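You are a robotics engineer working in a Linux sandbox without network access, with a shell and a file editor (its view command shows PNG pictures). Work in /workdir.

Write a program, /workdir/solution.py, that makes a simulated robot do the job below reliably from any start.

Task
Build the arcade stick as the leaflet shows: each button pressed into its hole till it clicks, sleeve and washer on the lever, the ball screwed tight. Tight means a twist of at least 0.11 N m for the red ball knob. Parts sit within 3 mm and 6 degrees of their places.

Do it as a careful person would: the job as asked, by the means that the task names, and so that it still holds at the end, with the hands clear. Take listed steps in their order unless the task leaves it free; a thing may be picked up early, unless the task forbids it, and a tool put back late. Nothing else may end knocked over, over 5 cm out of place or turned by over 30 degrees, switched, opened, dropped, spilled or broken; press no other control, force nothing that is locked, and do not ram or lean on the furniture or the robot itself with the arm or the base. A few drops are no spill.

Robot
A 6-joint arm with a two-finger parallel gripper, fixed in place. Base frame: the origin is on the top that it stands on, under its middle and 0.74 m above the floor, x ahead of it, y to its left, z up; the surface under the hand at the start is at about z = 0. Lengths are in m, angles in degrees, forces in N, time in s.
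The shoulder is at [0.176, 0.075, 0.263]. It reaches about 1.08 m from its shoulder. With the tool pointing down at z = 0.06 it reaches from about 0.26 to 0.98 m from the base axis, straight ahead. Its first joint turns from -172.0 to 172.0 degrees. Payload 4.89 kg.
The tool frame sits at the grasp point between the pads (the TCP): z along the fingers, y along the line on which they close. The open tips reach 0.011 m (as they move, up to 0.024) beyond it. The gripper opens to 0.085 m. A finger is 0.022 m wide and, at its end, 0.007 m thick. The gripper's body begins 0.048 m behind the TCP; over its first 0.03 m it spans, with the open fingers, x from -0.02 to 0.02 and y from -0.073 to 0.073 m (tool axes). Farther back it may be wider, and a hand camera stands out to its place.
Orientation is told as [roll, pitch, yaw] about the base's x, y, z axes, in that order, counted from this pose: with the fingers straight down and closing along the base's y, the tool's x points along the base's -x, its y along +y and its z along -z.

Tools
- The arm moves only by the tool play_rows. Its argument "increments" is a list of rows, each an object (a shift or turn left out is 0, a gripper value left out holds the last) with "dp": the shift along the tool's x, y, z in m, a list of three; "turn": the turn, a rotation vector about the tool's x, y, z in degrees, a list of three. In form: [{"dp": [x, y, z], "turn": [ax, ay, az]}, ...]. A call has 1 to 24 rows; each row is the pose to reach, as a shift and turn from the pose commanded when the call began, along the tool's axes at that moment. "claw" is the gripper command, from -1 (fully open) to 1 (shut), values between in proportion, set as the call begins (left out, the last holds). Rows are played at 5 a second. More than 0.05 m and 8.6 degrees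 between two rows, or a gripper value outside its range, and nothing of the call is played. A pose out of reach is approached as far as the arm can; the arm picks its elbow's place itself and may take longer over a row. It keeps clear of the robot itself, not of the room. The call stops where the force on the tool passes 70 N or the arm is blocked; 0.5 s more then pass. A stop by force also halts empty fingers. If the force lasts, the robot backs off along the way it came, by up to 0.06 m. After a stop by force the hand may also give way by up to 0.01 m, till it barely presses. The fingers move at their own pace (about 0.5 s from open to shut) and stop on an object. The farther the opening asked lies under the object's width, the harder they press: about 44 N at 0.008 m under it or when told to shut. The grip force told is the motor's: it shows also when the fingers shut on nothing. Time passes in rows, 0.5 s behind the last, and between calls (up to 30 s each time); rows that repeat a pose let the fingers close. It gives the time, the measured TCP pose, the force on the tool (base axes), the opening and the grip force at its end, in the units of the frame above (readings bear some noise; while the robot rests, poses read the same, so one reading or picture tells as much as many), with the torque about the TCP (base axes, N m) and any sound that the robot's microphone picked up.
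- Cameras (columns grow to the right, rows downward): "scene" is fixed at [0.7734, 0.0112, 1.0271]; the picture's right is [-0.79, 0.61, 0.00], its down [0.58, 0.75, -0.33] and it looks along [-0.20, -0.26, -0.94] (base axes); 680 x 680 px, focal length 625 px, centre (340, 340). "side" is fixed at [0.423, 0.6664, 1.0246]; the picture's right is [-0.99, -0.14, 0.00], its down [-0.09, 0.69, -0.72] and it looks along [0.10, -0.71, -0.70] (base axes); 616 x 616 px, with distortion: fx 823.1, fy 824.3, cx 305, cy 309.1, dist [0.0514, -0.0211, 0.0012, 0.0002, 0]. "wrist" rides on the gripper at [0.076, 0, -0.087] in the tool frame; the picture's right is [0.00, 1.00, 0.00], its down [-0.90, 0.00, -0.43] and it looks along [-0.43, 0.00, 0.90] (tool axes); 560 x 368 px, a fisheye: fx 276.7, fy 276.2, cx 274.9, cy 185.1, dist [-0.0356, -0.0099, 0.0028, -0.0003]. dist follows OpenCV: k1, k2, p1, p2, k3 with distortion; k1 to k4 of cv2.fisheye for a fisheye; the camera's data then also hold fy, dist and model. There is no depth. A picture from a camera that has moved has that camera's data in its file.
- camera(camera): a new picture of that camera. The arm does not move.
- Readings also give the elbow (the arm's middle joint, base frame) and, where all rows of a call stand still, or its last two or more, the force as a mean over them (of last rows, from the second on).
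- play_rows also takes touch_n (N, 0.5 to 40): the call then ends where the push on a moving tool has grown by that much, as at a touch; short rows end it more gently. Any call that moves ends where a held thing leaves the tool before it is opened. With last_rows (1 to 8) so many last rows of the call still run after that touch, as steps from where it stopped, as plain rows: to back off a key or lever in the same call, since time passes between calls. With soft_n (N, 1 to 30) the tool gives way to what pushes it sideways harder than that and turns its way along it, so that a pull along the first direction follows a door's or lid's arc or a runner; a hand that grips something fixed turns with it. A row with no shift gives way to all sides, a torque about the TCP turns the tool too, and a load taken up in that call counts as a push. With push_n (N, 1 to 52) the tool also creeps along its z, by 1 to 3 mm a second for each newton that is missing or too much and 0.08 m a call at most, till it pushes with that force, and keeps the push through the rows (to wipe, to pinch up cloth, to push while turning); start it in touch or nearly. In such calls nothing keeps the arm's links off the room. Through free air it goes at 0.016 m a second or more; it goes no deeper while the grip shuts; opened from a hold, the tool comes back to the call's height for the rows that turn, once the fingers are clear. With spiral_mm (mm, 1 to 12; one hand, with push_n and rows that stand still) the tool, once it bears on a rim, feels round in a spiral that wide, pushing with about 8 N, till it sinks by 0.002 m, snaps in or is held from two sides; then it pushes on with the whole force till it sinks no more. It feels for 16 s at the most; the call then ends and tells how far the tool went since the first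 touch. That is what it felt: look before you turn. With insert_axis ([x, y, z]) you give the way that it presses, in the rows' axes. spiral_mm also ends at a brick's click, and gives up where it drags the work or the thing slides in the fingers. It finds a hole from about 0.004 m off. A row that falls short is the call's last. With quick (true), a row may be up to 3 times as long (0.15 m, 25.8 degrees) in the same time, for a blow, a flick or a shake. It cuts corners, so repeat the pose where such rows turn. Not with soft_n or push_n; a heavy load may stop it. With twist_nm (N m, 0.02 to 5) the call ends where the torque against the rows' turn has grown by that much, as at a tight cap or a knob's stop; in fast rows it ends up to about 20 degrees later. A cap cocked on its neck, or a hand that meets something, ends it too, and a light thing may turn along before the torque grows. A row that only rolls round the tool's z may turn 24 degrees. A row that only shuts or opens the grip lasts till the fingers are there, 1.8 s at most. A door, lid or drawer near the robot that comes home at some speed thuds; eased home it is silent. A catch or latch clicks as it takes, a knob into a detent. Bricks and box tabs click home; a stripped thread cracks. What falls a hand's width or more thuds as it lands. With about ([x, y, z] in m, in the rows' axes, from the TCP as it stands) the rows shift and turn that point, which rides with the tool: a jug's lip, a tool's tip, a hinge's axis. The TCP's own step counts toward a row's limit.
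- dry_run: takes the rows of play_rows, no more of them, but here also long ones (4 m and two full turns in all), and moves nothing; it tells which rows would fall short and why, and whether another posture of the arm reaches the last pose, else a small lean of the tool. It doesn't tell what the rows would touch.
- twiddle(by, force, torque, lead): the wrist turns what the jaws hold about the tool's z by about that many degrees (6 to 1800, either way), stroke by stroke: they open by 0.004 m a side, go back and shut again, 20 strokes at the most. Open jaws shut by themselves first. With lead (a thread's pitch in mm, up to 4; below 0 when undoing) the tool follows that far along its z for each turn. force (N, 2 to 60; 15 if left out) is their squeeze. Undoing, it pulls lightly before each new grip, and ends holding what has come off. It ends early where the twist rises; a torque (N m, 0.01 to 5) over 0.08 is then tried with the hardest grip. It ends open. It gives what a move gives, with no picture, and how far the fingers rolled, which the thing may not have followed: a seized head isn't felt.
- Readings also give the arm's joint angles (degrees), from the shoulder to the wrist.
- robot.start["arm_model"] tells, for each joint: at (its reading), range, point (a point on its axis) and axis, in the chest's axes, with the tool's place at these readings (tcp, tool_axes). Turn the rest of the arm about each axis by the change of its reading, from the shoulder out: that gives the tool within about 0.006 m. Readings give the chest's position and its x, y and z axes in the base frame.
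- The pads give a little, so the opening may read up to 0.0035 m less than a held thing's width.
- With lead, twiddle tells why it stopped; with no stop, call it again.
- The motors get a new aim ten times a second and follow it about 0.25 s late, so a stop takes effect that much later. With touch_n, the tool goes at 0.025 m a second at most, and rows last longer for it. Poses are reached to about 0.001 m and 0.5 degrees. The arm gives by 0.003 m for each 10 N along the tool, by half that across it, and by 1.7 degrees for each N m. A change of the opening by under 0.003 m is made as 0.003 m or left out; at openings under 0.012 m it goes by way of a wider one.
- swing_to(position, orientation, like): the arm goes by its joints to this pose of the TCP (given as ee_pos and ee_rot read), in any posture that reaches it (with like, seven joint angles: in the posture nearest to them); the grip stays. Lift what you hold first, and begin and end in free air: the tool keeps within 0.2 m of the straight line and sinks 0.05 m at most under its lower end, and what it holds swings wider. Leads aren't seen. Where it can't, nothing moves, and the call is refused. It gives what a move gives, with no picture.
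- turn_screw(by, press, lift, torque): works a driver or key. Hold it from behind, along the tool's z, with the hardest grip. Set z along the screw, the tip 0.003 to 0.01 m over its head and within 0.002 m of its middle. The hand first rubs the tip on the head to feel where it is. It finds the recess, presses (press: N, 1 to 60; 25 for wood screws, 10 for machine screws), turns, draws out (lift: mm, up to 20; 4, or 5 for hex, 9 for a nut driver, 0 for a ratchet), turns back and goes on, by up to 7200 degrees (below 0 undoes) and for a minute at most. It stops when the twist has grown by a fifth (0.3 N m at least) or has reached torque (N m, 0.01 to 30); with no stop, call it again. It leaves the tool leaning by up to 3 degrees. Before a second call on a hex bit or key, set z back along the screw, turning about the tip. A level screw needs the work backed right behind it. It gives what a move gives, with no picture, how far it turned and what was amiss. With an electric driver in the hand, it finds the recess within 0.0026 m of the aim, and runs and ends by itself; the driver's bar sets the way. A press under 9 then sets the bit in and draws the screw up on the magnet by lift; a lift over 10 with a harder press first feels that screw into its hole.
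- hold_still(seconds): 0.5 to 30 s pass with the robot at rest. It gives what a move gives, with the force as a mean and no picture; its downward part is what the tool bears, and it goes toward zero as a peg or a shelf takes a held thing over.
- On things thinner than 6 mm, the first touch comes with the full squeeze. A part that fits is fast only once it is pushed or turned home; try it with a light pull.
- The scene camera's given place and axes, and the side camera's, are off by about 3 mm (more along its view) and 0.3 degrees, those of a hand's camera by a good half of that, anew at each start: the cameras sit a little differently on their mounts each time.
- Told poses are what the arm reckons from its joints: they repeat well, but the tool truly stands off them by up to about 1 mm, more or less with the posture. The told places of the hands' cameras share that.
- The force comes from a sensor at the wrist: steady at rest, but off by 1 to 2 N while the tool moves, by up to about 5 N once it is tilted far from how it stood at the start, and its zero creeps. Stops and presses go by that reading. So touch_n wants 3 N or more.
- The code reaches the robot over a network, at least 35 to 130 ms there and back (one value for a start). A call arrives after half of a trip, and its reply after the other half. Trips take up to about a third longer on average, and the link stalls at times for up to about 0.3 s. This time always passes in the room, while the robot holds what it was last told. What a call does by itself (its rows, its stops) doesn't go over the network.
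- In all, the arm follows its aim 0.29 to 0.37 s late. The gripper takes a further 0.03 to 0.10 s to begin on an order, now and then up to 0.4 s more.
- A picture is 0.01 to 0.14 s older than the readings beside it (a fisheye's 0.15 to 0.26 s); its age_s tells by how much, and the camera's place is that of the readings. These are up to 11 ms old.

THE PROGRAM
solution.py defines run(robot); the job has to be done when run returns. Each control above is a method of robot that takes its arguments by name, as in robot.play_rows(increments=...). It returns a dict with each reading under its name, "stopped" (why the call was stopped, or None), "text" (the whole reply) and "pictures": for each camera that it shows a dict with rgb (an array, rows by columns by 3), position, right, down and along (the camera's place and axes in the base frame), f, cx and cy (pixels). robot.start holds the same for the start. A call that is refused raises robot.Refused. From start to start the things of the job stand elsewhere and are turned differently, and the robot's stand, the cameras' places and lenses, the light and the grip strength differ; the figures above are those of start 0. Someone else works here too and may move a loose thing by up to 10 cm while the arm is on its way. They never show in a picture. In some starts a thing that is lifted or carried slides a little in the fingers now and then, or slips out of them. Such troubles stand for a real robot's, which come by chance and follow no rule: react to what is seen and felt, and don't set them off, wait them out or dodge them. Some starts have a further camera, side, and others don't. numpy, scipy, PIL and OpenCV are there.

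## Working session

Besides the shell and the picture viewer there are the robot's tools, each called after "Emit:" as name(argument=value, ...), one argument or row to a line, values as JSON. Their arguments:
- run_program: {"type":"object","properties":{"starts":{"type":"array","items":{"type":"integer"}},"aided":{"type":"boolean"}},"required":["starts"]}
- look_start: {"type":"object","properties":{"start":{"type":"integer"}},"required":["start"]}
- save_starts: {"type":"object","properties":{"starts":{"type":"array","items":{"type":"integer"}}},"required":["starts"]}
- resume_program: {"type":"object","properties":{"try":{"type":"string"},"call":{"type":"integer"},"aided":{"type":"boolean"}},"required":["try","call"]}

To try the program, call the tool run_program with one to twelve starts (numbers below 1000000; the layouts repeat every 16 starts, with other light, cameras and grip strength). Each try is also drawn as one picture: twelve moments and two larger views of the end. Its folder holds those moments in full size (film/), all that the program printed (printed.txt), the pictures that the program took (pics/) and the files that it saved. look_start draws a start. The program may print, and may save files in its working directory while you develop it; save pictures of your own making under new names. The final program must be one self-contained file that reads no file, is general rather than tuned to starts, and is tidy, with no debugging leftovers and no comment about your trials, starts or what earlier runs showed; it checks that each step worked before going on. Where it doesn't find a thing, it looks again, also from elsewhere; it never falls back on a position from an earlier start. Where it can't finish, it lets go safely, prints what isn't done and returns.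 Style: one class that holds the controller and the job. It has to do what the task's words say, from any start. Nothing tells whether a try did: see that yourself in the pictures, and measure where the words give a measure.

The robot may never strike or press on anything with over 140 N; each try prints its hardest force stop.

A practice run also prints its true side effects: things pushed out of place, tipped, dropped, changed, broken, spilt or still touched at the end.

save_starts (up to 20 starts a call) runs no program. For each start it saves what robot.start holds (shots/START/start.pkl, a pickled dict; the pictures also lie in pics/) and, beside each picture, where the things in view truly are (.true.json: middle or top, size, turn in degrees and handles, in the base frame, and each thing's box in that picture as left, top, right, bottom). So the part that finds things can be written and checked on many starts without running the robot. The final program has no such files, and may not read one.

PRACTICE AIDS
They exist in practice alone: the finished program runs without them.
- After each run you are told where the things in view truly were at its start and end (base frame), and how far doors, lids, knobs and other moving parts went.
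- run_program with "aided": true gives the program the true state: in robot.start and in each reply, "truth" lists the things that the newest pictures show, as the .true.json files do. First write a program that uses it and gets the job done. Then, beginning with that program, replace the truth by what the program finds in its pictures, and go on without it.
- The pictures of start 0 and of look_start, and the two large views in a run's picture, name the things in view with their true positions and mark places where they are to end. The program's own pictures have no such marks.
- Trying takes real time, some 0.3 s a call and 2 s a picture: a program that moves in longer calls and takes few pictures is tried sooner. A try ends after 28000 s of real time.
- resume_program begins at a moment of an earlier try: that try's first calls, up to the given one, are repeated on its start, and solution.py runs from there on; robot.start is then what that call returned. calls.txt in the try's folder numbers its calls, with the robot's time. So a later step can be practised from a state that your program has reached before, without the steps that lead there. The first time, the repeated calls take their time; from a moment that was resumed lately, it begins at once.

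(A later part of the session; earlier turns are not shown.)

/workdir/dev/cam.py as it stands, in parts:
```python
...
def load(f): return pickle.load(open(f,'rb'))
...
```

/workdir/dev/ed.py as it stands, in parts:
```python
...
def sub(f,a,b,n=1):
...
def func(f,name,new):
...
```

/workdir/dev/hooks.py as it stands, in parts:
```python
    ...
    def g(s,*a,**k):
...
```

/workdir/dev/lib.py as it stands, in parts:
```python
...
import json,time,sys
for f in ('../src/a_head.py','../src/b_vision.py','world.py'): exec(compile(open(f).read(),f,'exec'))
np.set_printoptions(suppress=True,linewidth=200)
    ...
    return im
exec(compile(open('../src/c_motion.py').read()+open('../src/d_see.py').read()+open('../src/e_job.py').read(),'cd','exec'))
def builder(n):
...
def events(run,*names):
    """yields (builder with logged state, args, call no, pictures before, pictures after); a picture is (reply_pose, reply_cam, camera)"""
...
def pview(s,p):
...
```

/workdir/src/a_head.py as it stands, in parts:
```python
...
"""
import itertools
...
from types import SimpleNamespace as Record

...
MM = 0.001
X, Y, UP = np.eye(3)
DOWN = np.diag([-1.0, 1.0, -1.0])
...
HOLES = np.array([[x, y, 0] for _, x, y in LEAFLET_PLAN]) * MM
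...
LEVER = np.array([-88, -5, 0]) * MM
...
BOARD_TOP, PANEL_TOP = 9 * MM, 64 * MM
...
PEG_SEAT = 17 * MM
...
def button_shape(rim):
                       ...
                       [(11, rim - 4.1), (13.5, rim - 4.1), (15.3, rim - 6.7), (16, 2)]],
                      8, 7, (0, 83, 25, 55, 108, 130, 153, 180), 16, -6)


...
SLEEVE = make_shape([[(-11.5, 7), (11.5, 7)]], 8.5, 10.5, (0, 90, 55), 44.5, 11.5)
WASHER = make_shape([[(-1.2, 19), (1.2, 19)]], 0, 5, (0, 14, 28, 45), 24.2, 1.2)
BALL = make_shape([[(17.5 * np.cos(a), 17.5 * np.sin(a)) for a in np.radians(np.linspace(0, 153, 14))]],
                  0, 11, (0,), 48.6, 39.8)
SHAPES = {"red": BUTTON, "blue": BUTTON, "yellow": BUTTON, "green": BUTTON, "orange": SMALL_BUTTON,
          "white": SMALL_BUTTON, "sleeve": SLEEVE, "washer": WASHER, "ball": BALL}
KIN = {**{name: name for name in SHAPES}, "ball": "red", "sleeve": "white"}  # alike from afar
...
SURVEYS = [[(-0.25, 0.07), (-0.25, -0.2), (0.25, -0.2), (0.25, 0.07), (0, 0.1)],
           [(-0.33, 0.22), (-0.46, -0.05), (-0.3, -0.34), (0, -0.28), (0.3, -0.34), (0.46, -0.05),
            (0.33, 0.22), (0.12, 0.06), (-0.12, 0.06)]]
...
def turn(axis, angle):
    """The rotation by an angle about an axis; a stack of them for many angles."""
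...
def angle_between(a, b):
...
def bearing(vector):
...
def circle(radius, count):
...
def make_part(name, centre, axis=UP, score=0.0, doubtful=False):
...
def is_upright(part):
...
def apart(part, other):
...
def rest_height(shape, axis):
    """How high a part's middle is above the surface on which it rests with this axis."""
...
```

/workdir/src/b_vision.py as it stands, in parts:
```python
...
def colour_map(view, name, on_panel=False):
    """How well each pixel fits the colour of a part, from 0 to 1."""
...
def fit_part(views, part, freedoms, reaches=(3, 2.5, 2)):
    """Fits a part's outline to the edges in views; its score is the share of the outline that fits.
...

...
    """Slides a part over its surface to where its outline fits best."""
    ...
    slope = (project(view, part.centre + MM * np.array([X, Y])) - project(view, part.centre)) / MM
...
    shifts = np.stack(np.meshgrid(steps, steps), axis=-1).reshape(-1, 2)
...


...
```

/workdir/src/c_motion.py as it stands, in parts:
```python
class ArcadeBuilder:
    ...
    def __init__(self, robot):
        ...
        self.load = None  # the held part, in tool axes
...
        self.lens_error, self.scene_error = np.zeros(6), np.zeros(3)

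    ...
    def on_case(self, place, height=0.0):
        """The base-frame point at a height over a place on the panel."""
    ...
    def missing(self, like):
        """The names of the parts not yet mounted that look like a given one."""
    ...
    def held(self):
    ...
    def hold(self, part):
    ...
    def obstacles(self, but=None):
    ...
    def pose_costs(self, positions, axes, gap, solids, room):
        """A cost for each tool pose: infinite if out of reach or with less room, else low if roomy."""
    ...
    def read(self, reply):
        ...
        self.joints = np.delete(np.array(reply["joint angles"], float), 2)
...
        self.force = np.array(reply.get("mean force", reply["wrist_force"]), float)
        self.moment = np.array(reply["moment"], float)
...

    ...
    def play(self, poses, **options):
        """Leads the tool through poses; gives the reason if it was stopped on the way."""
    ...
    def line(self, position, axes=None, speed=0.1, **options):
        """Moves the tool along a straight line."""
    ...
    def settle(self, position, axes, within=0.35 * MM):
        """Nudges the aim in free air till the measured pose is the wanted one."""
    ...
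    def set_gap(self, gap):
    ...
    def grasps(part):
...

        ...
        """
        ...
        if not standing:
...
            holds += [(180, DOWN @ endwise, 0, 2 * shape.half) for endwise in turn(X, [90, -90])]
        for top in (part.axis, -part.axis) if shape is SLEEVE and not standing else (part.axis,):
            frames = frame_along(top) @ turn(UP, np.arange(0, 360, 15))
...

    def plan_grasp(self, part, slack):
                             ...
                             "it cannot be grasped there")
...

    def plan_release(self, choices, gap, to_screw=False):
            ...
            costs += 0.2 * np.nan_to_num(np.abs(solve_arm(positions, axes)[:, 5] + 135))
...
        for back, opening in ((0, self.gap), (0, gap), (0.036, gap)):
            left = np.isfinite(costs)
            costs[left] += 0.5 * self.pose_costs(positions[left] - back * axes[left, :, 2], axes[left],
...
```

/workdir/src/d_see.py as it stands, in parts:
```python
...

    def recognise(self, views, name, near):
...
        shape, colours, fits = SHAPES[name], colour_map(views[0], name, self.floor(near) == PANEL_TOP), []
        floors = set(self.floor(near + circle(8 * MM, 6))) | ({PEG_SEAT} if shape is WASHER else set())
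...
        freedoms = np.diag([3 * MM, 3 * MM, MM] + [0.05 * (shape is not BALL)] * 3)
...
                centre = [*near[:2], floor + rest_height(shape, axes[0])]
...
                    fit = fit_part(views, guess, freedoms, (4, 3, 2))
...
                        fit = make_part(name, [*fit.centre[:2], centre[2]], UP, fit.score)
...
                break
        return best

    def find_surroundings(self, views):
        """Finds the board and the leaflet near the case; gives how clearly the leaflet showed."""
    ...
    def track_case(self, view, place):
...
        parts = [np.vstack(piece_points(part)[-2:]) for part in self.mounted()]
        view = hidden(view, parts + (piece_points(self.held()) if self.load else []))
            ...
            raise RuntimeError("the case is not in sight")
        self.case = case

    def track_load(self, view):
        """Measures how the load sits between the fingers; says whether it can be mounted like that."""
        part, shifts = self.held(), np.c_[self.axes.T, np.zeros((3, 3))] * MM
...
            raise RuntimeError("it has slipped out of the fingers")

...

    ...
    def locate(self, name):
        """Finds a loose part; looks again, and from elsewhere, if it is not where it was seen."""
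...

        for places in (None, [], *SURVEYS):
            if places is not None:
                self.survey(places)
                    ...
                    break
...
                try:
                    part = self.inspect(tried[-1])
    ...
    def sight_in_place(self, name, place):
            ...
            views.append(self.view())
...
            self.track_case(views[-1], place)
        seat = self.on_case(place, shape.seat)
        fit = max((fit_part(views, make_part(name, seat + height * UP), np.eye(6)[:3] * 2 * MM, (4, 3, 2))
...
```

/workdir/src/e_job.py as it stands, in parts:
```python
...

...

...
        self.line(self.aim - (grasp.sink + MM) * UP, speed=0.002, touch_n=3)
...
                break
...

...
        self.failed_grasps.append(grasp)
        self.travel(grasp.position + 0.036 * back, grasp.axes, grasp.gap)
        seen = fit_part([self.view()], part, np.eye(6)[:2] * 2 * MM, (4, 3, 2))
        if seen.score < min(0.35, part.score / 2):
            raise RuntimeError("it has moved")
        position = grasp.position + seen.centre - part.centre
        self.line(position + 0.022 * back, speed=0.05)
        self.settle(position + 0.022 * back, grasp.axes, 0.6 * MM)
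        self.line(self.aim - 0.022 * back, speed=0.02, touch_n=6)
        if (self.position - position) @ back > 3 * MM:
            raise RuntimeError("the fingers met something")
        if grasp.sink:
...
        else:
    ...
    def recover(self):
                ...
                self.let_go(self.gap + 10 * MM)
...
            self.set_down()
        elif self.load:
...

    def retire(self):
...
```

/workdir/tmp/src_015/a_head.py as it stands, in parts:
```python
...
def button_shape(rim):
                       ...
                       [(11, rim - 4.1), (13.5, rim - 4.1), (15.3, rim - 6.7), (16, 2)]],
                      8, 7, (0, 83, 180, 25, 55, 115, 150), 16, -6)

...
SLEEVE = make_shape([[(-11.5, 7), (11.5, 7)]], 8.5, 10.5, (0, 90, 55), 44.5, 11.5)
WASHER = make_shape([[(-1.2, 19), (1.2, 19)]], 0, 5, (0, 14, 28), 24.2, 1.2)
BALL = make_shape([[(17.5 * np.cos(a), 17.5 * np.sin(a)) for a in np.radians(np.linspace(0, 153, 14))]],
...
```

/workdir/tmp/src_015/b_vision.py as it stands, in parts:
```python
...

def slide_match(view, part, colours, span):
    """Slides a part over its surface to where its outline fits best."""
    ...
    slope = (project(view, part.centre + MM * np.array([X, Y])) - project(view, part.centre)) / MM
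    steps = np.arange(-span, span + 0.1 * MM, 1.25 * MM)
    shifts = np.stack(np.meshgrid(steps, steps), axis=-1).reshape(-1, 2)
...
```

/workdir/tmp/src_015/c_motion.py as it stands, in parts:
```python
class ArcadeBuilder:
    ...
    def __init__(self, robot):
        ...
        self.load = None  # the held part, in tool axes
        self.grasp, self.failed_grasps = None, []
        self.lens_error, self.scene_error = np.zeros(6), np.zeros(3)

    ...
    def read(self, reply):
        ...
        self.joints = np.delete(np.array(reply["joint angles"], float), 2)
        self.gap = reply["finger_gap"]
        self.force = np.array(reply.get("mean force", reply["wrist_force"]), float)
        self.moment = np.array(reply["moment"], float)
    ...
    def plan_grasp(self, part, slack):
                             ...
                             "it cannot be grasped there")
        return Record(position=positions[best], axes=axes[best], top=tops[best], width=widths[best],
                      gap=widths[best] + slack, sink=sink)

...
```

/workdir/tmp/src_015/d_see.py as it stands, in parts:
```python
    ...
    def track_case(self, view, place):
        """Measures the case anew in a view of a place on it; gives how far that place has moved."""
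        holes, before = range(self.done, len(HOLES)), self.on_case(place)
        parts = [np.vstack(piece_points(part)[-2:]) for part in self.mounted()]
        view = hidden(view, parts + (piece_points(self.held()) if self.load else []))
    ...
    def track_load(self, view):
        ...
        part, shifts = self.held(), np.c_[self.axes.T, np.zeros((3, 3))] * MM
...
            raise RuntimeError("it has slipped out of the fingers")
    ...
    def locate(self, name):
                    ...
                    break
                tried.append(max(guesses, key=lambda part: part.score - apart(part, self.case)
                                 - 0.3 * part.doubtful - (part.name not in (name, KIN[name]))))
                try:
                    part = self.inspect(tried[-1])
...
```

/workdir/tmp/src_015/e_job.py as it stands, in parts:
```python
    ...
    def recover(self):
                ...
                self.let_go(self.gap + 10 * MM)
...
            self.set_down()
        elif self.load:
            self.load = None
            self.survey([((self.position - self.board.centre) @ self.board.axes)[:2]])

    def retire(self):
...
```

```bash
cd /workdir && cp -r src tmp/src_015 && cd dev && python3 - <<'E'
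from ed import *
sub('a_head.py','import itertools\n','import itertools\nfrom contextlib import suppress\n')
sub('a_head.py','(0, 83, 180, 25, 55, 115, 150)','(0, 83, 25, 55, 108, 130, 153, 180)')
sub('a_head.py','(0, 14, 28)','(0, 14, 28, 45)')
sub('c_motion.py','''        self.gap = reply["finger_gap"]
''','''        self.gap, self.gripping = reply["finger_gap"], reply["grasp_force"] > 1.5
''')
sub('c_motion.py','''        self.grasp, self.failed_grasps = None, []
''','''        self.failed_grasps = []
''')
sub('c_motion.py','''            holds += [(180, DOWN @ endwise, 0, 2 * shape.half) for endwise in turn(X, [90, -90])]
''','''            barrels = [2 * piece[:, 1].max() for piece in shape.pieces[:-2]]
            holds += [(150 + slant / 5, lean, -8 * MM, barrel) for slant, lean, _, _ in holds for barrel in barrels]
            holds += [(180, DOWN @ endwise, 0, 2 * shape.half) for endwise in turn(X, [90, -90])]
''')
sub('c_motion.py','''        return Record(position=positions[best], axes=axes[best], top=tops[best], width=widths[best],
                      gap=widths[best] + slack, sink=sink)''','''        return Record(part=part, position=positions[best], axes=axes[best], top=tops[best],
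                      width=widths[best], gap=widths[best] + slack, sink=sink)''')
sub('c_motion.py','''        for back, opening in ((0, self.gap), (0, gap), (0.036, gap)):
''','''        tops = axes @ self.load.axis
        lying = angle_between(tops, UP) > 60
        if lying.any():  # there has to be room for the leaning grasp that stands it up
            leaning = turn(UP, bearing(tops[lying].T)) @ turn(Y, 48) @ DOWN
            above = (positions + axes @ self.load.centre)[lying] - 0.045 * leaning[..., 2]
            costs[lying] += np.minimum(self.pose_costs(above, leaning, gap, self.obstacles(), 5 * MM), 150)
        for back, opening in ((0, self.gap), (0, gap), (0.036, gap)):
''')
func('d_see.py','recognise','''
    def recognise(self, views, name, near):
        """The pose in which a part fits the views best near a place; the usual poses come first."""
        shape, colours, fits = SHAPES[name], colour_map(views[0], name, self.floor(near) == PANEL_TOP), []
        floors = set(self.floor(near + circle(8 * MM, 6))) | ({PEG_SEAT} if shape is WASHER else set())
        sunk_or_propped = {PANEL_TOP + step * MM for step in (-21, -15, -10, -5, 6) if PANEL_TOP in floors}
        usual = set(itertools.product(floors, shape.tilts[:2]))
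        rare = set(itertools.product(floors | sunk_or_propped, shape.tilts)) - usual
        freedoms = np.diag([3 * MM, 3 * MM, MM] + [0.05 * (shape is not BALL)] * 3)
        for poses in (usual, rare):
            for floor, tilt in poses:
                axes = turn(UP, np.arange(0, 360, 15 if tilt % 180 else 360)) @ turn(X, tilt) @ UP
                centre = [*near[:2], floor + rest_height(shape, axes[0])]
                guesses = [slide_match(views[0], make_part(name, centre, axis), colours) for axis in axes]
                for guess in sorted(guesses, key=lambda part: -part.score)[:4 if poses is usual else 2]:
                    fit = fit_part(views, guess, freedoms, (4, 3, 2))
                    afloat = abs(fit.centre[2] - centre[2]) / MM
                    if not tilt and shape is not BALL and afloat < 2.5 and is_upright(fit):
                        fit = make_part(name, [*fit.centre[:2], centre[2]], UP, fit.score)
                    oddness = 0.08 if poses is rare else 0.1 * np.clip(afloat - 2, 0, 1) * (tilt > 0)
                    fits.append((fit.score - 0.04 * (tilt > 0) - oddness, fit))
            merit, best = max(fits, key=lambda pair: pair[0])
            if merit > 0.66:
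                break
        return best
''')
sub('b_vision.py','def slide_match(view, part, colours, span):','def slide_match(view, part, colours):')
sub('b_vision.py','steps = np.arange(-span, span + 0.1 * MM, 1.25 * MM)','steps = np.linspace(-12.5, 12.5, 21) * MM')
sub('d_see.py','if self.gap < self.grasp.width - 4 * MM:','if not self.gripping:')
sub('d_see.py','''        self.track_case(views[-1], place)
''','''        with suppress(RuntimeError):  # a part that lies askew may cover the case's marks
            self.track_case(views[-1], place)
''')
sub('d_see.py','''"""Measures the case anew in a view of a place on it; gives how far that place has moved."""
        holes, before = range(self.done, len(HOLES)), self.on_case(place)
''','''"""Measures the case anew in a view of a place on it."""
        holes = range(self.done, len(HOLES))
''')
sub('d_see.py','''        self.case = case
        return np.linalg.norm(self.on_case(place) - before)
''','''        self.case = case
''')
sub('d_see.py','''                tried.append(max(guesses, key=lambda part: part.score - apart(part, self.case)
                                 - 0.3 * part.doubtful - (part.name not in (name, KIN[name]))))
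''','''                tried.append(max(guesses, key=promise))
''')
sub('d_see.py','''        for places in (None, [], *SURVEYS):
''','''        def promise(guess):
            in_the_way = -0.3 if guess.doubtful else 0.3 * (guess.centre[2] > PANEL_TOP)
            return guess.score - apart(guess, self.case) + in_the_way - (guess.name not in (name, KIN[name]))

        for places in (None, [], *SURVEYS):
''')
func('e_job.py','pick','''
    def choose_grasp(self, part):
        """A grasp of a part or, if there is no room for one, of a neighbour that is in the way."""
        for slack in (11 * MM, 6 * MM):
            with suppress(RuntimeError):
                return self.plan_grasp(part, slack)
            self.loose = [other for other in self.loose if other.score > 0.35 and self.missing(other.name)]
        for guess in [other for other in self.loose if 0 < apart(other, part) < 0.07]:
            with suppress(RuntimeError):
                neighbour = self.inspect(guess)
                if neighbour:
                    return self.plan_grasp(neighbour, 6 * MM)
        raise RuntimeError("it cannot be grasped there")

    def pinch_flat(self, grasp):
        """Takes the washer off a surface with the very tips, lightly: a firm grip would squeeze it out."""
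        self.set_gap(grasp.width + 3 * MM)
        self.line(self.aim - (grasp.sink + MM) * UP, speed=0.002, touch_n=3)
        for squeeze in np.arange(0.7, 2.3, 0.3) * MM:
            self.set_gap(grasp.width - squeeze)
            if self.gripping:
                break
            self.set_gap(grasp.width + 3 * MM)

    def pick(self, wanted):
        """Takes a located part and lifts it clear; says whether it then sits as it should."""
        grasp = self.choose_grasp(wanted)
        part, back = grasp.part, -grasp.axes[:, 2]
        self.failed_grasps.append(grasp)
        self.travel(grasp.position + 0.036 * back, grasp.axes, grasp.gap)
        seen = fit_part([self.view()], part, np.eye(6)[:2] * 2 * MM, (4, 3, 2))
        if seen.score < min(0.35, part.score / 2):
            raise RuntimeError("it has moved")
        position = grasp.position + seen.centre - part.centre
        self.line(position + 0.022 * back, speed=0.05)
        self.settle(position + 0.022 * back, grasp.axes, 0.6 * MM)
        self.line(self.aim - 0.022 * back, speed=0.02, touch_n=6)
        if (self.position - position) @ back > 3 * MM:
            raise RuntimeError("the fingers met something")
        if grasp.sink:
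            self.pinch_flat(grasp)
        else:
            self.set_gap(grasp.width - 6 * MM)
        if not self.gripping or abs(self.gap - grasp.width) > 2.5 * MM:
            self.set_gap(grasp.gap)
            raise RuntimeError("the fingers did not get it")
        seen.centre -= grasp.axes[:, 1] * ((seen.centre - self.position) @ grasp.axes[:, 1])
        self.hold(make_part(part.name, seen.centre, grasp.top))
        self.loose, self.failed_grasps = [other for other in self.loose if other is not part], []
        lifted = [self.aim + share * 0.015 * UP for share in (0.2, 0.5, 1)]
        lifted += [lifted[-1] + share * 0.026 * back for share in (0.5, 1, 1)]
        stopped = self.play([(point, self.aim_axes) for point in lifted])
        if stopped:
            raise RuntimeError(stopped)
        return self.track_load(self.view()) and part is wanted
''')
sub('e_job.py','''        if self.load and self.gap > self.grasp.width - 4 * MM:
            self.set_down()
        elif self.load:
            self.load = None
            self.survey([((self.position - self.board.centre) @ self.board.axes)[:2]])
''','''        if self.load and self.gripping:
            self.set_down()
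        elif self.load:
            lost, self.load = self.held(), None
            self.survey([((lost.centre - self.board.centre) @ self.board.axes)[:2]])
            lost.centre[2] = self.floor(lost.centre) + 0.015
            self.loose.append(make_part(lost.name, lost.centre, doubtful=True))
''')
E
cat > t37.py <<'E'
from lib import *
s,a,n,B,A=[e for e in events('015_start58','inspect') if e[2]==697][0]; s.failed_grasps=[]
t=time.time(); p=s.recognise([pview(s,x) for x in A[:2]],'blue',a[0].centre); print(p.centre,angle_between(p.axis,UP),p.score,time.time()-t)
s.loose=[q for q in s.loose if apart(q,p)>.02]; g=s.choose_grasp(p); print(g.width,g.gap,angle_between(g.axes[:,2],-UP),angle_between(g.top,-g.axes[:,2]))
s,a,n,B,A=list(events('015_start48','sight_in_place'))[-1]; s.failed_grasps=[]
t=time.time(); p=s.recognise([pview(s,x) for x in A[:2]],'washer',s.on_case(LEVER,.015)); print(p.centre,angle_between(p.axis,UP),p.score,time.time()-t)
s.loose=[q for q in s.loose if apart(q,p)>.02]; g=s.choose_grasp(p); print(g.width,g.gap,angle_between(g.axes[:,2],-UP),angle_between(g.top,-g.axes[:,2]))
s,a,n,B,A=[e for e in events('015_start62','set_down') if e[2]==399][0]
sh=s.load.shape; t=time.time()
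pos,ax=s.plan_release([(sp+rest_height(sh,turn(X,83)@UP)*UP,83,c) for sp,c in s.free_spots()],.043)
p=make_part('green',pos+ax@s.load.centre,ax@s.load.axis); s.load=None; s.failed_grasps=[]; g=s.choose_grasp(p); print(p.centre,p.axis,angle_between(g.top,-g.axes[:,2]),time.time()-t)
E
python3 t37.py
```

```text
[ 0.49162522 -0.17956653  0.07391167] 131.04328719877785 0.6488676593229855 4.510955572128296
0.029200000000000004 0.0402 5.459898303016316 126.00000000018997
[ 0.62789616 -0.34732836  0.08484765] 45.66979670534492 0.7417212145811352 2.1180245876312256
0.038 0.049 45.66979670539304 0.0001145998329103289
[ 0.49338143 -0.00033295  0.01625828] [-0.25523741  0.95916721  0.12186934] 35.0000000002332 2.5170092582702637
```

```bash
cd /workdir && cat mk.sh && wc -l src/*.py && cat src/e_job.py
```

```text
#!/bin/bash
# mk.sh: dev build ; mk.sh final ; mk.sh resume RUN CALL
cd /workdir; cat src/a_head.py src/b_vision.py src/c_motion.py src/d_see.py src/e_job.py > solution.py
if [ "$1" != final ]; then
  if [ "$1" = resume ]; then python3 - $2 $3 >> solution.py <<'P'
import sys,pickle
f=open(f'runs/{sys.argv[1]}/log.pkl','rb'); st=None
while True:
    try: n,k,a=pickle.load(f)
    except EOFError: break
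    if n=='note' and k['n']<=int(sys.argv[2]): st=k['state']
print(f'RESUME="{pickle.dumps(st).hex()}"')
P
  else echo 'RESUME=None' >> solution.py; fi
  cat dev/proxy.py dev/hooks.py >> solution.py
fi
python3 -c "import solution" && wc -l solution.py
  241 src/a_head.py
  384 src/b_vision.py
  319 src/c_motion.py
  252 src/d_see.py
  297 src/e_job.py
 1493 total

    # ------------------------------------------------------------ handling the parts

    def choose_grasp(self, part):
        """A grasp of a part or, if there is no room for one, of a neighbour that is in the way."""
        for slack in (11 * MM, 6 * MM):
            with suppress(RuntimeError):
                return self.plan_grasp(part, slack)
            self.loose = [other for other in self.loose if other.score > 0.35 and self.missing(other.name)]
        for guess in [other for other in self.loose if 0 < apart(other, part) < 0.07]:
            with suppress(RuntimeError):
                neighbour = self.inspect(guess)
                if neighbour:
                    return self.plan_grasp(neighbour, 6 * MM)
        raise RuntimeError("it cannot be grasped there")

    def pinch_flat(self, grasp):
        """Takes the washer off a surface with the very tips, lightly: a firm grip would squeeze it out."""
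        self.set_gap(grasp.width + 3 * MM)
        self.line(self.aim - (grasp.sink + MM) * UP, speed=0.002, touch_n=3)
        for squeeze in np.arange(0.7, 2.3, 0.3) * MM:
            self.set_gap(grasp.width - squeeze)
            if self.gripping:
                break
            self.set_gap(grasp.width + 3 * MM)

    def pick(self, wanted):
        """Takes a located part and lifts it clear; says whether it then sits as it should."""
        grasp = self.choose_grasp(wanted)
        part, back = grasp.part, -grasp.axes[:, 2]
        self.failed_grasps.append(grasp)
        self.travel(grasp.position + 0.036 * back, grasp.axes, grasp.gap)
        seen = fit_part([self.view()], part, np.eye(6)[:2] * 2 * MM, (4, 3, 2))
        if seen.score < min(0.35, part.score / 2):
            raise RuntimeError("it has moved")
        position = grasp.position + seen.centre - part.centre
        self.line(position + 0.022 * back, speed=0.05)
        self.settle(position + 0.022 * back, grasp.axes, 0.6 * MM)
        self.line(self.aim - 0.022 * back, speed=0.02, touch_n=6)
        if (self.position - position) @ back > 3 * MM:
            raise RuntimeError("the fingers met something")
        if grasp.sink:
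            self.pinch_flat(grasp)
        else:
            self.set_gap(grasp.width - 6 * MM)
        if not self.gripping or abs(self.gap - grasp.width) > 2.5 * MM:
            self.set_gap(grasp.gap)
            raise RuntimeError("the fingers did not get it")
        seen.centre -= grasp.axes[:, 1] * ((seen.centre - self.position) @ grasp.axes[:, 1])
        self.hold(make_part(part.name, seen.centre, grasp.top))
        self.loose, self.failed_grasps = [other for other in self.loose if other is not part], []
        lifted = [self.aim + share * 0.015 * UP for share in (0.2, 0.5, 1)]
        lifted += [lifted[-1] + share * 0.026 * back for share in (0.5, 1, 1)]
        stopped = self.play([(point, self.aim_axes) for point in lifted])
        if stopped:
            raise RuntimeError(stopped)
        return self.track_load(self.view()) and part is wanted

    def let_go(self, gap):
        self.set_gap(gap)
        self.load = None
        self.line(self.aim - 0.03 * self.aim_axes[:, 2], speed=0.06)

    def free_spots(self):
        """Level, roomy places on the board and before it, with a cost each."""
        grid = itertools.product(np.arange(-0.3, 0.301, 0.015), np.arange(-0.255, 0.121, 0.015), [0])
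        spots = self.board.centre + np.array(list(grid)) @ self.board.axes.T
        spots[:, 2] = self.floor(spots)
        level = np.ptp(self.floor(spots[:, None] + circle(0.035, 8)), axis=1) == 0
        reach = np.linalg.norm((spots - SHOULDER)[:, :2], axis=1)
        costs = 600 * np.maximum(0, np.abs(reach - 0.58) - 0.16) + 40 * np.linalg.norm(spots - self.position, axis=1)
        for solid in self.obstacles()[1:]:
            if solid is not self.board:
                room = solid_distance(solid, spots + 0.015 * UP)
                level &= room > 0.03
                costs += 900 * np.maximum(0, (0.11 if solid.half.max() > 0.05 else 0.07) - room)
        chosen = []
        for index in np.argsort(costs):
            if level[index] and all(np.linalg.norm(spots[index] - spot) > 0.045 for spot, _ in chosen):
                chosen.append((spots[index], costs[index]))
        return chosen[:8]

    def set_down(self):
        """Puts the load on a free spot, as upright as the grasp allows."""
        shape, gap = self.load.shape, self.gap + 10 * MM
        ways = [(tilt, 0, 4 * tilt) for tilt in ((0, 12, 45, 85, 125) if shape is BALL else shape.tilts[:2])]
        ways += [(0, 2 * MM, 200), (angle_between(self.load.axis, -UP), 8 * MM, 2000)]

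        def plan(spots):
            return self.plan_release([(spot + (rest_height(shape, turn(X, tilt) @ UP) + above) * UP, tilt, cost + extra)
                                      for spot, cost in spots for tilt, above, extra in ways], gap)

        for _ in range(3):
            position, axes = plan(self.free_spots())
            self.travel(position + 0.04 * UP, axes)
            view, spot = self.view(), np.r_[self.held().centre[:2], self.floor(self.held().centre)]
            if not self.track_load(view):
                position, axes = plan([(spot, 0)])
            self.take_stock([hidden(view, piece_points(self.held()))], spot, (0.07, 0.07))
            if all(apart(part, self.held()) > 0.045 for part in self.loose):
                break
        self.travel(position + 0.025 * UP, axes)
        if not self.line(position + 6 * MM * UP, speed=0.025, touch_n=6):
            self.line(position - 6 * MM * UP, speed=0.005, touch_n=3)
        self.loose.append(self.held())
        self.loose[-1].score = 2.0
        self.let_go(gap)

    def bring(self, name, place):
        """Brings a part to its place, setting it down for a better grasp as often as needed."""
        for handling in range(7):
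            part = self.locate(name)
            sure = part.shape is not BALL or self.find_flat(part) or handling > 0
            ready = sure and (is_upright(part) or part.shape is WASHER)
            if self.pick(part) and ready and angle_between(self.load.axis, -UP) < 10 and self.insert(place):
                return
            self.set_down()
        raise RuntimeError("it does not go in")

    def insert(self, place):
        """Leads the load into its hole or onto the lever, as deep as it goes; says whether it went in."""
        shape, gap = self.load.shape, self.gap + 5 * MM
        deepest = shape.entry - 5 * MM if shape is BALL else shape.seat + 1.5 * MM
        heights = np.arange(deepest, shape.entry - 4.9 * MM, 1.5 * MM)

        def plan():
            position, axes = self.plan_release([(self.on_case(place, height), 0, 3000 * height)
                                                for height in heights], gap, shape is BALL)
            depth = PANEL_TOP + shape.entry - (position + axes @ self.load.centre)[2]
            return position + depth * UP, axes, depth

        for aside in np.array([0, 0, 1.3, -1.3, 2.6, -2.6]) * MM:
            entry, axes, depth = plan()
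            self.travel(entry + 0.03 * UP, axes)
            view = self.view()
            if not self.track_load(view):
                return False
            self.track_case(view, place)
            entry, axes, depth = plan()
            if np.hypot(*(entry - self.position)[:2]) > 6 * MM or angle_between(axes[:, 0], self.axes[:, 0]) > 20:
                continue
            entry += aside * axes[:, 0]
            if not self.line(entry + 5 * MM * UP, axes, speed=0.025, touch_n=8):
                self.settle(entry + 5 * MM * UP, axes)
                start, unloaded = self.aim - 5 * MM * UP, self.force[2]
                if not self.line(start - 4 * MM * UP, speed=0.008, touch_n=4):
                    self.line(start - depth * UP, speed=0.012, touch_n=5)
                sunk = entry[2] - self.position[2]
                if sunk > -0.5 * MM and self.start_thread(unloaded) if shape is BALL else sunk > 2.5 * MM:
                    return True
            self.line(entry + 0.014 * UP, speed=0.04)
        return False

    def start_thread(self, unloaded):
        """Gives the ball its first turn on the lever; says whether it then withstands a light pull."""
        pivot, sweep = self.held().centre, min(JOINT_HIGH[5] - 12 - self.joints[5], 300)
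        self.play([(pivot + turn(UP, -angle) @ (self.aim - pivot) - (0.5 * MM + THREAD_PITCH * angle / 360) * UP,
                    turn(UP, -angle) @ self.aim_axes) for angle in np.arange(0, sweep, 8)], twist_nm=0.3)
        seated = self.position
        self.line(seated + 2.5 * MM * UP, speed=0.005)
        self.rest()
        pull = unloaded - self.force[2]
        print("      pull", pull, sweep, self.position - seated)
        self.line(seated, speed=0.005)
        return pull > 2.5

    # ------------------------------------------------------------ the job

    def straight(self):
        """The tool's axes, turned so that it points straight down."""
        return frame_along(-self.axes[:, 2]).T @ self.axes

    def press_button(self, name, place):
        """Presses on the button in its hole with shut fingers, harder and harder till it clicks."""
        axes, top = self.straight(), self.on_case(place, SHAPES[name].seat + SHAPES[name].half + tip_reach(0))
        self.travel(top + 0.018 * UP, axes)
        self.set_gap(0)
        self.line(top + 4 * MM * UP, speed=0.025, touch_n=8)
        unloaded = self.force[2]
        for depth in np.arange(1, 24, 2.5) * MM:
            stopped = self.line(top - depth * UP, speed=0.008)
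            if stopped or "snap" in self.sounds or self.force[2] - unloaded > HARDEST_PRESS - 6:
                break
        proud = self.position[2] - top[2]
        self.line(top + 0.02 * UP, speed=0.05)
        if "snap" not in self.sounds or proud > 2 * MM:
            raise RuntimeError("it did not click")

    def twist(self):
        self.rest()
        return self.moment[2]

    def screw_ball(self, height):
        """Screws the ball down, stroke by stroke, from a height over its seat till it is tight."""
        wide, narrow, last = 2 * BALL.radius + 11 * MM, 2 * BALL.radius - 7 * MM, JOINT_HIGH[5] - 12

        def grip_point():
            return self.on_case(LEVER, BALL.seat + max(height, 0) + tip_reach(2 * BALL.radius) - BALL.depth)

        if not self.load:
            self.travel(grip_point() + 0.04 * UP, self.straight(), wide)
            self.line(grip_point(), speed=0.025, touch_n=6)
        self.load = None
        for _ in range(THREAD_TURNS + 6):
            self.set_gap(wide)
            self.roll_to(-last, 22)
            self.settle(grip_point(), self.straight())
            unloaded = self.twist()
            self.set_gap(narrow)
            if abs(self.gap - 2 * BALL.radius) > 3 * MM:
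                raise RuntimeError("it is not on the lever")
            stopped = None
            while not stopped and self.joints[5] < last - 5:
                before = self.joints[5]
                stopped = self.roll_to(last, 18 if height > 1.2 * THREAD_PITCH else 6, THREAD_PITCH, twist_nm=0.15)
                height -= THREAD_PITCH * (self.joints[5] - before) / 360
            for nudge in range(9 if stopped else 0):
                if self.twist() - unloaded > TIGHT:
                    self.let_go(wide)
                    return
                if nudge == 4:
                    self.set_gap(0)
                self.roll_to(min(self.joints[5] + 3, last + 10), 2)
        self.let_go(wide)
        raise RuntimeError("it does not get tight")

    def mount(self, name, place, again):
        """One attempt at one step. A later attempt first looks at how far the last one got."""
        shape, play = SHAPES[name], 6 * MM if name == "sleeve" else 2 * MM
        part, height = self.sight_in_place(name, place) if again else (None, None)
        if part and name in BORES and height > play and not (self.pick(part) and self.insert(place)):
            raise RuntimeError("it does not go down the lever")
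        if not part:
            self.sounds, height = "", (THREAD_TURNS - 1) * THREAD_PITCH
            self.bring(name, place)
        if shape is BALL:
            self.screw_ball(height)
        elif self.load:
            self.let_go(self.gap + 5 * MM)
        if shape.seat < 0:
            self.press_button(name, place)
            return
        part, height = self.sight_in_place(name, place)
        if not part or height > play:
            raise RuntimeError("it is not home")

    def recover(self):
        """Backs away after a failed attempt; puts down what the hand holds, or looks where it fell."""
        self.rest()
        self.aim, self.aim_axes = self.position, self.axes
        if self.position[2] < 0.16:
            away = self.aim - 0.03 * self.axes[:, 2] + 0.01 * UP
            if self.line(away, speed=0.025, touch_n=7) and self.load:
                self.let_go(self.gap + 10 * MM)
        if self.load and self.gripping:
            self.set_down()
        elif self.load:
            lost, self.load = self.held(), None
            self.survey([((lost.centre - self.board.centre) @ self.board.axes)[:2]])
            lost.centre[2] = self.floor(lost.centre) + 0.015
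            self.loose.append(make_part(lost.name, lost.centre, doubtful=True))

    def retire(self):
        """Leaves the hand empty and clear of the work."""
        try:
            self.recover()
        except RuntimeError:
            if self.load:
                self.line(self.aim * [1, 1, 0], speed=0.008, touch_n=4)
                self.let_go(self.gap + 10 * MM)
        self.rise(0.25)

    def persist(self, task, action, attempts):
        """Tries an action till it works; says whether it did."""
        for attempt in range(attempts):
            try:
                if attempt:
                    self.recover()
                action(attempt > 0)
                return True
            except (RuntimeError, self.robot.Refused) as trouble:
                print(f"{task}: {trouble}.")
        return False

    def build(self):
        if self.persist("Finding the kit", lambda again: self.find_work(), 3):
            for name, place in STEPS[self.done:]:
                if not self.persist(f"Step {self.done + 1} ({name})", lambda again: self.mount(name, place, again), 7):
                    break
                self.done += 1
        self.persist("Letting go", lambda again: self.retire(), 2)
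        left = [name for name, _ in STEPS[self.done:]]
        print("Not done: " + ", ".join(left) + "." if left else "The arcade stick is built.")


def run(robot):
    ArcadeBuilder(robot).build()
```

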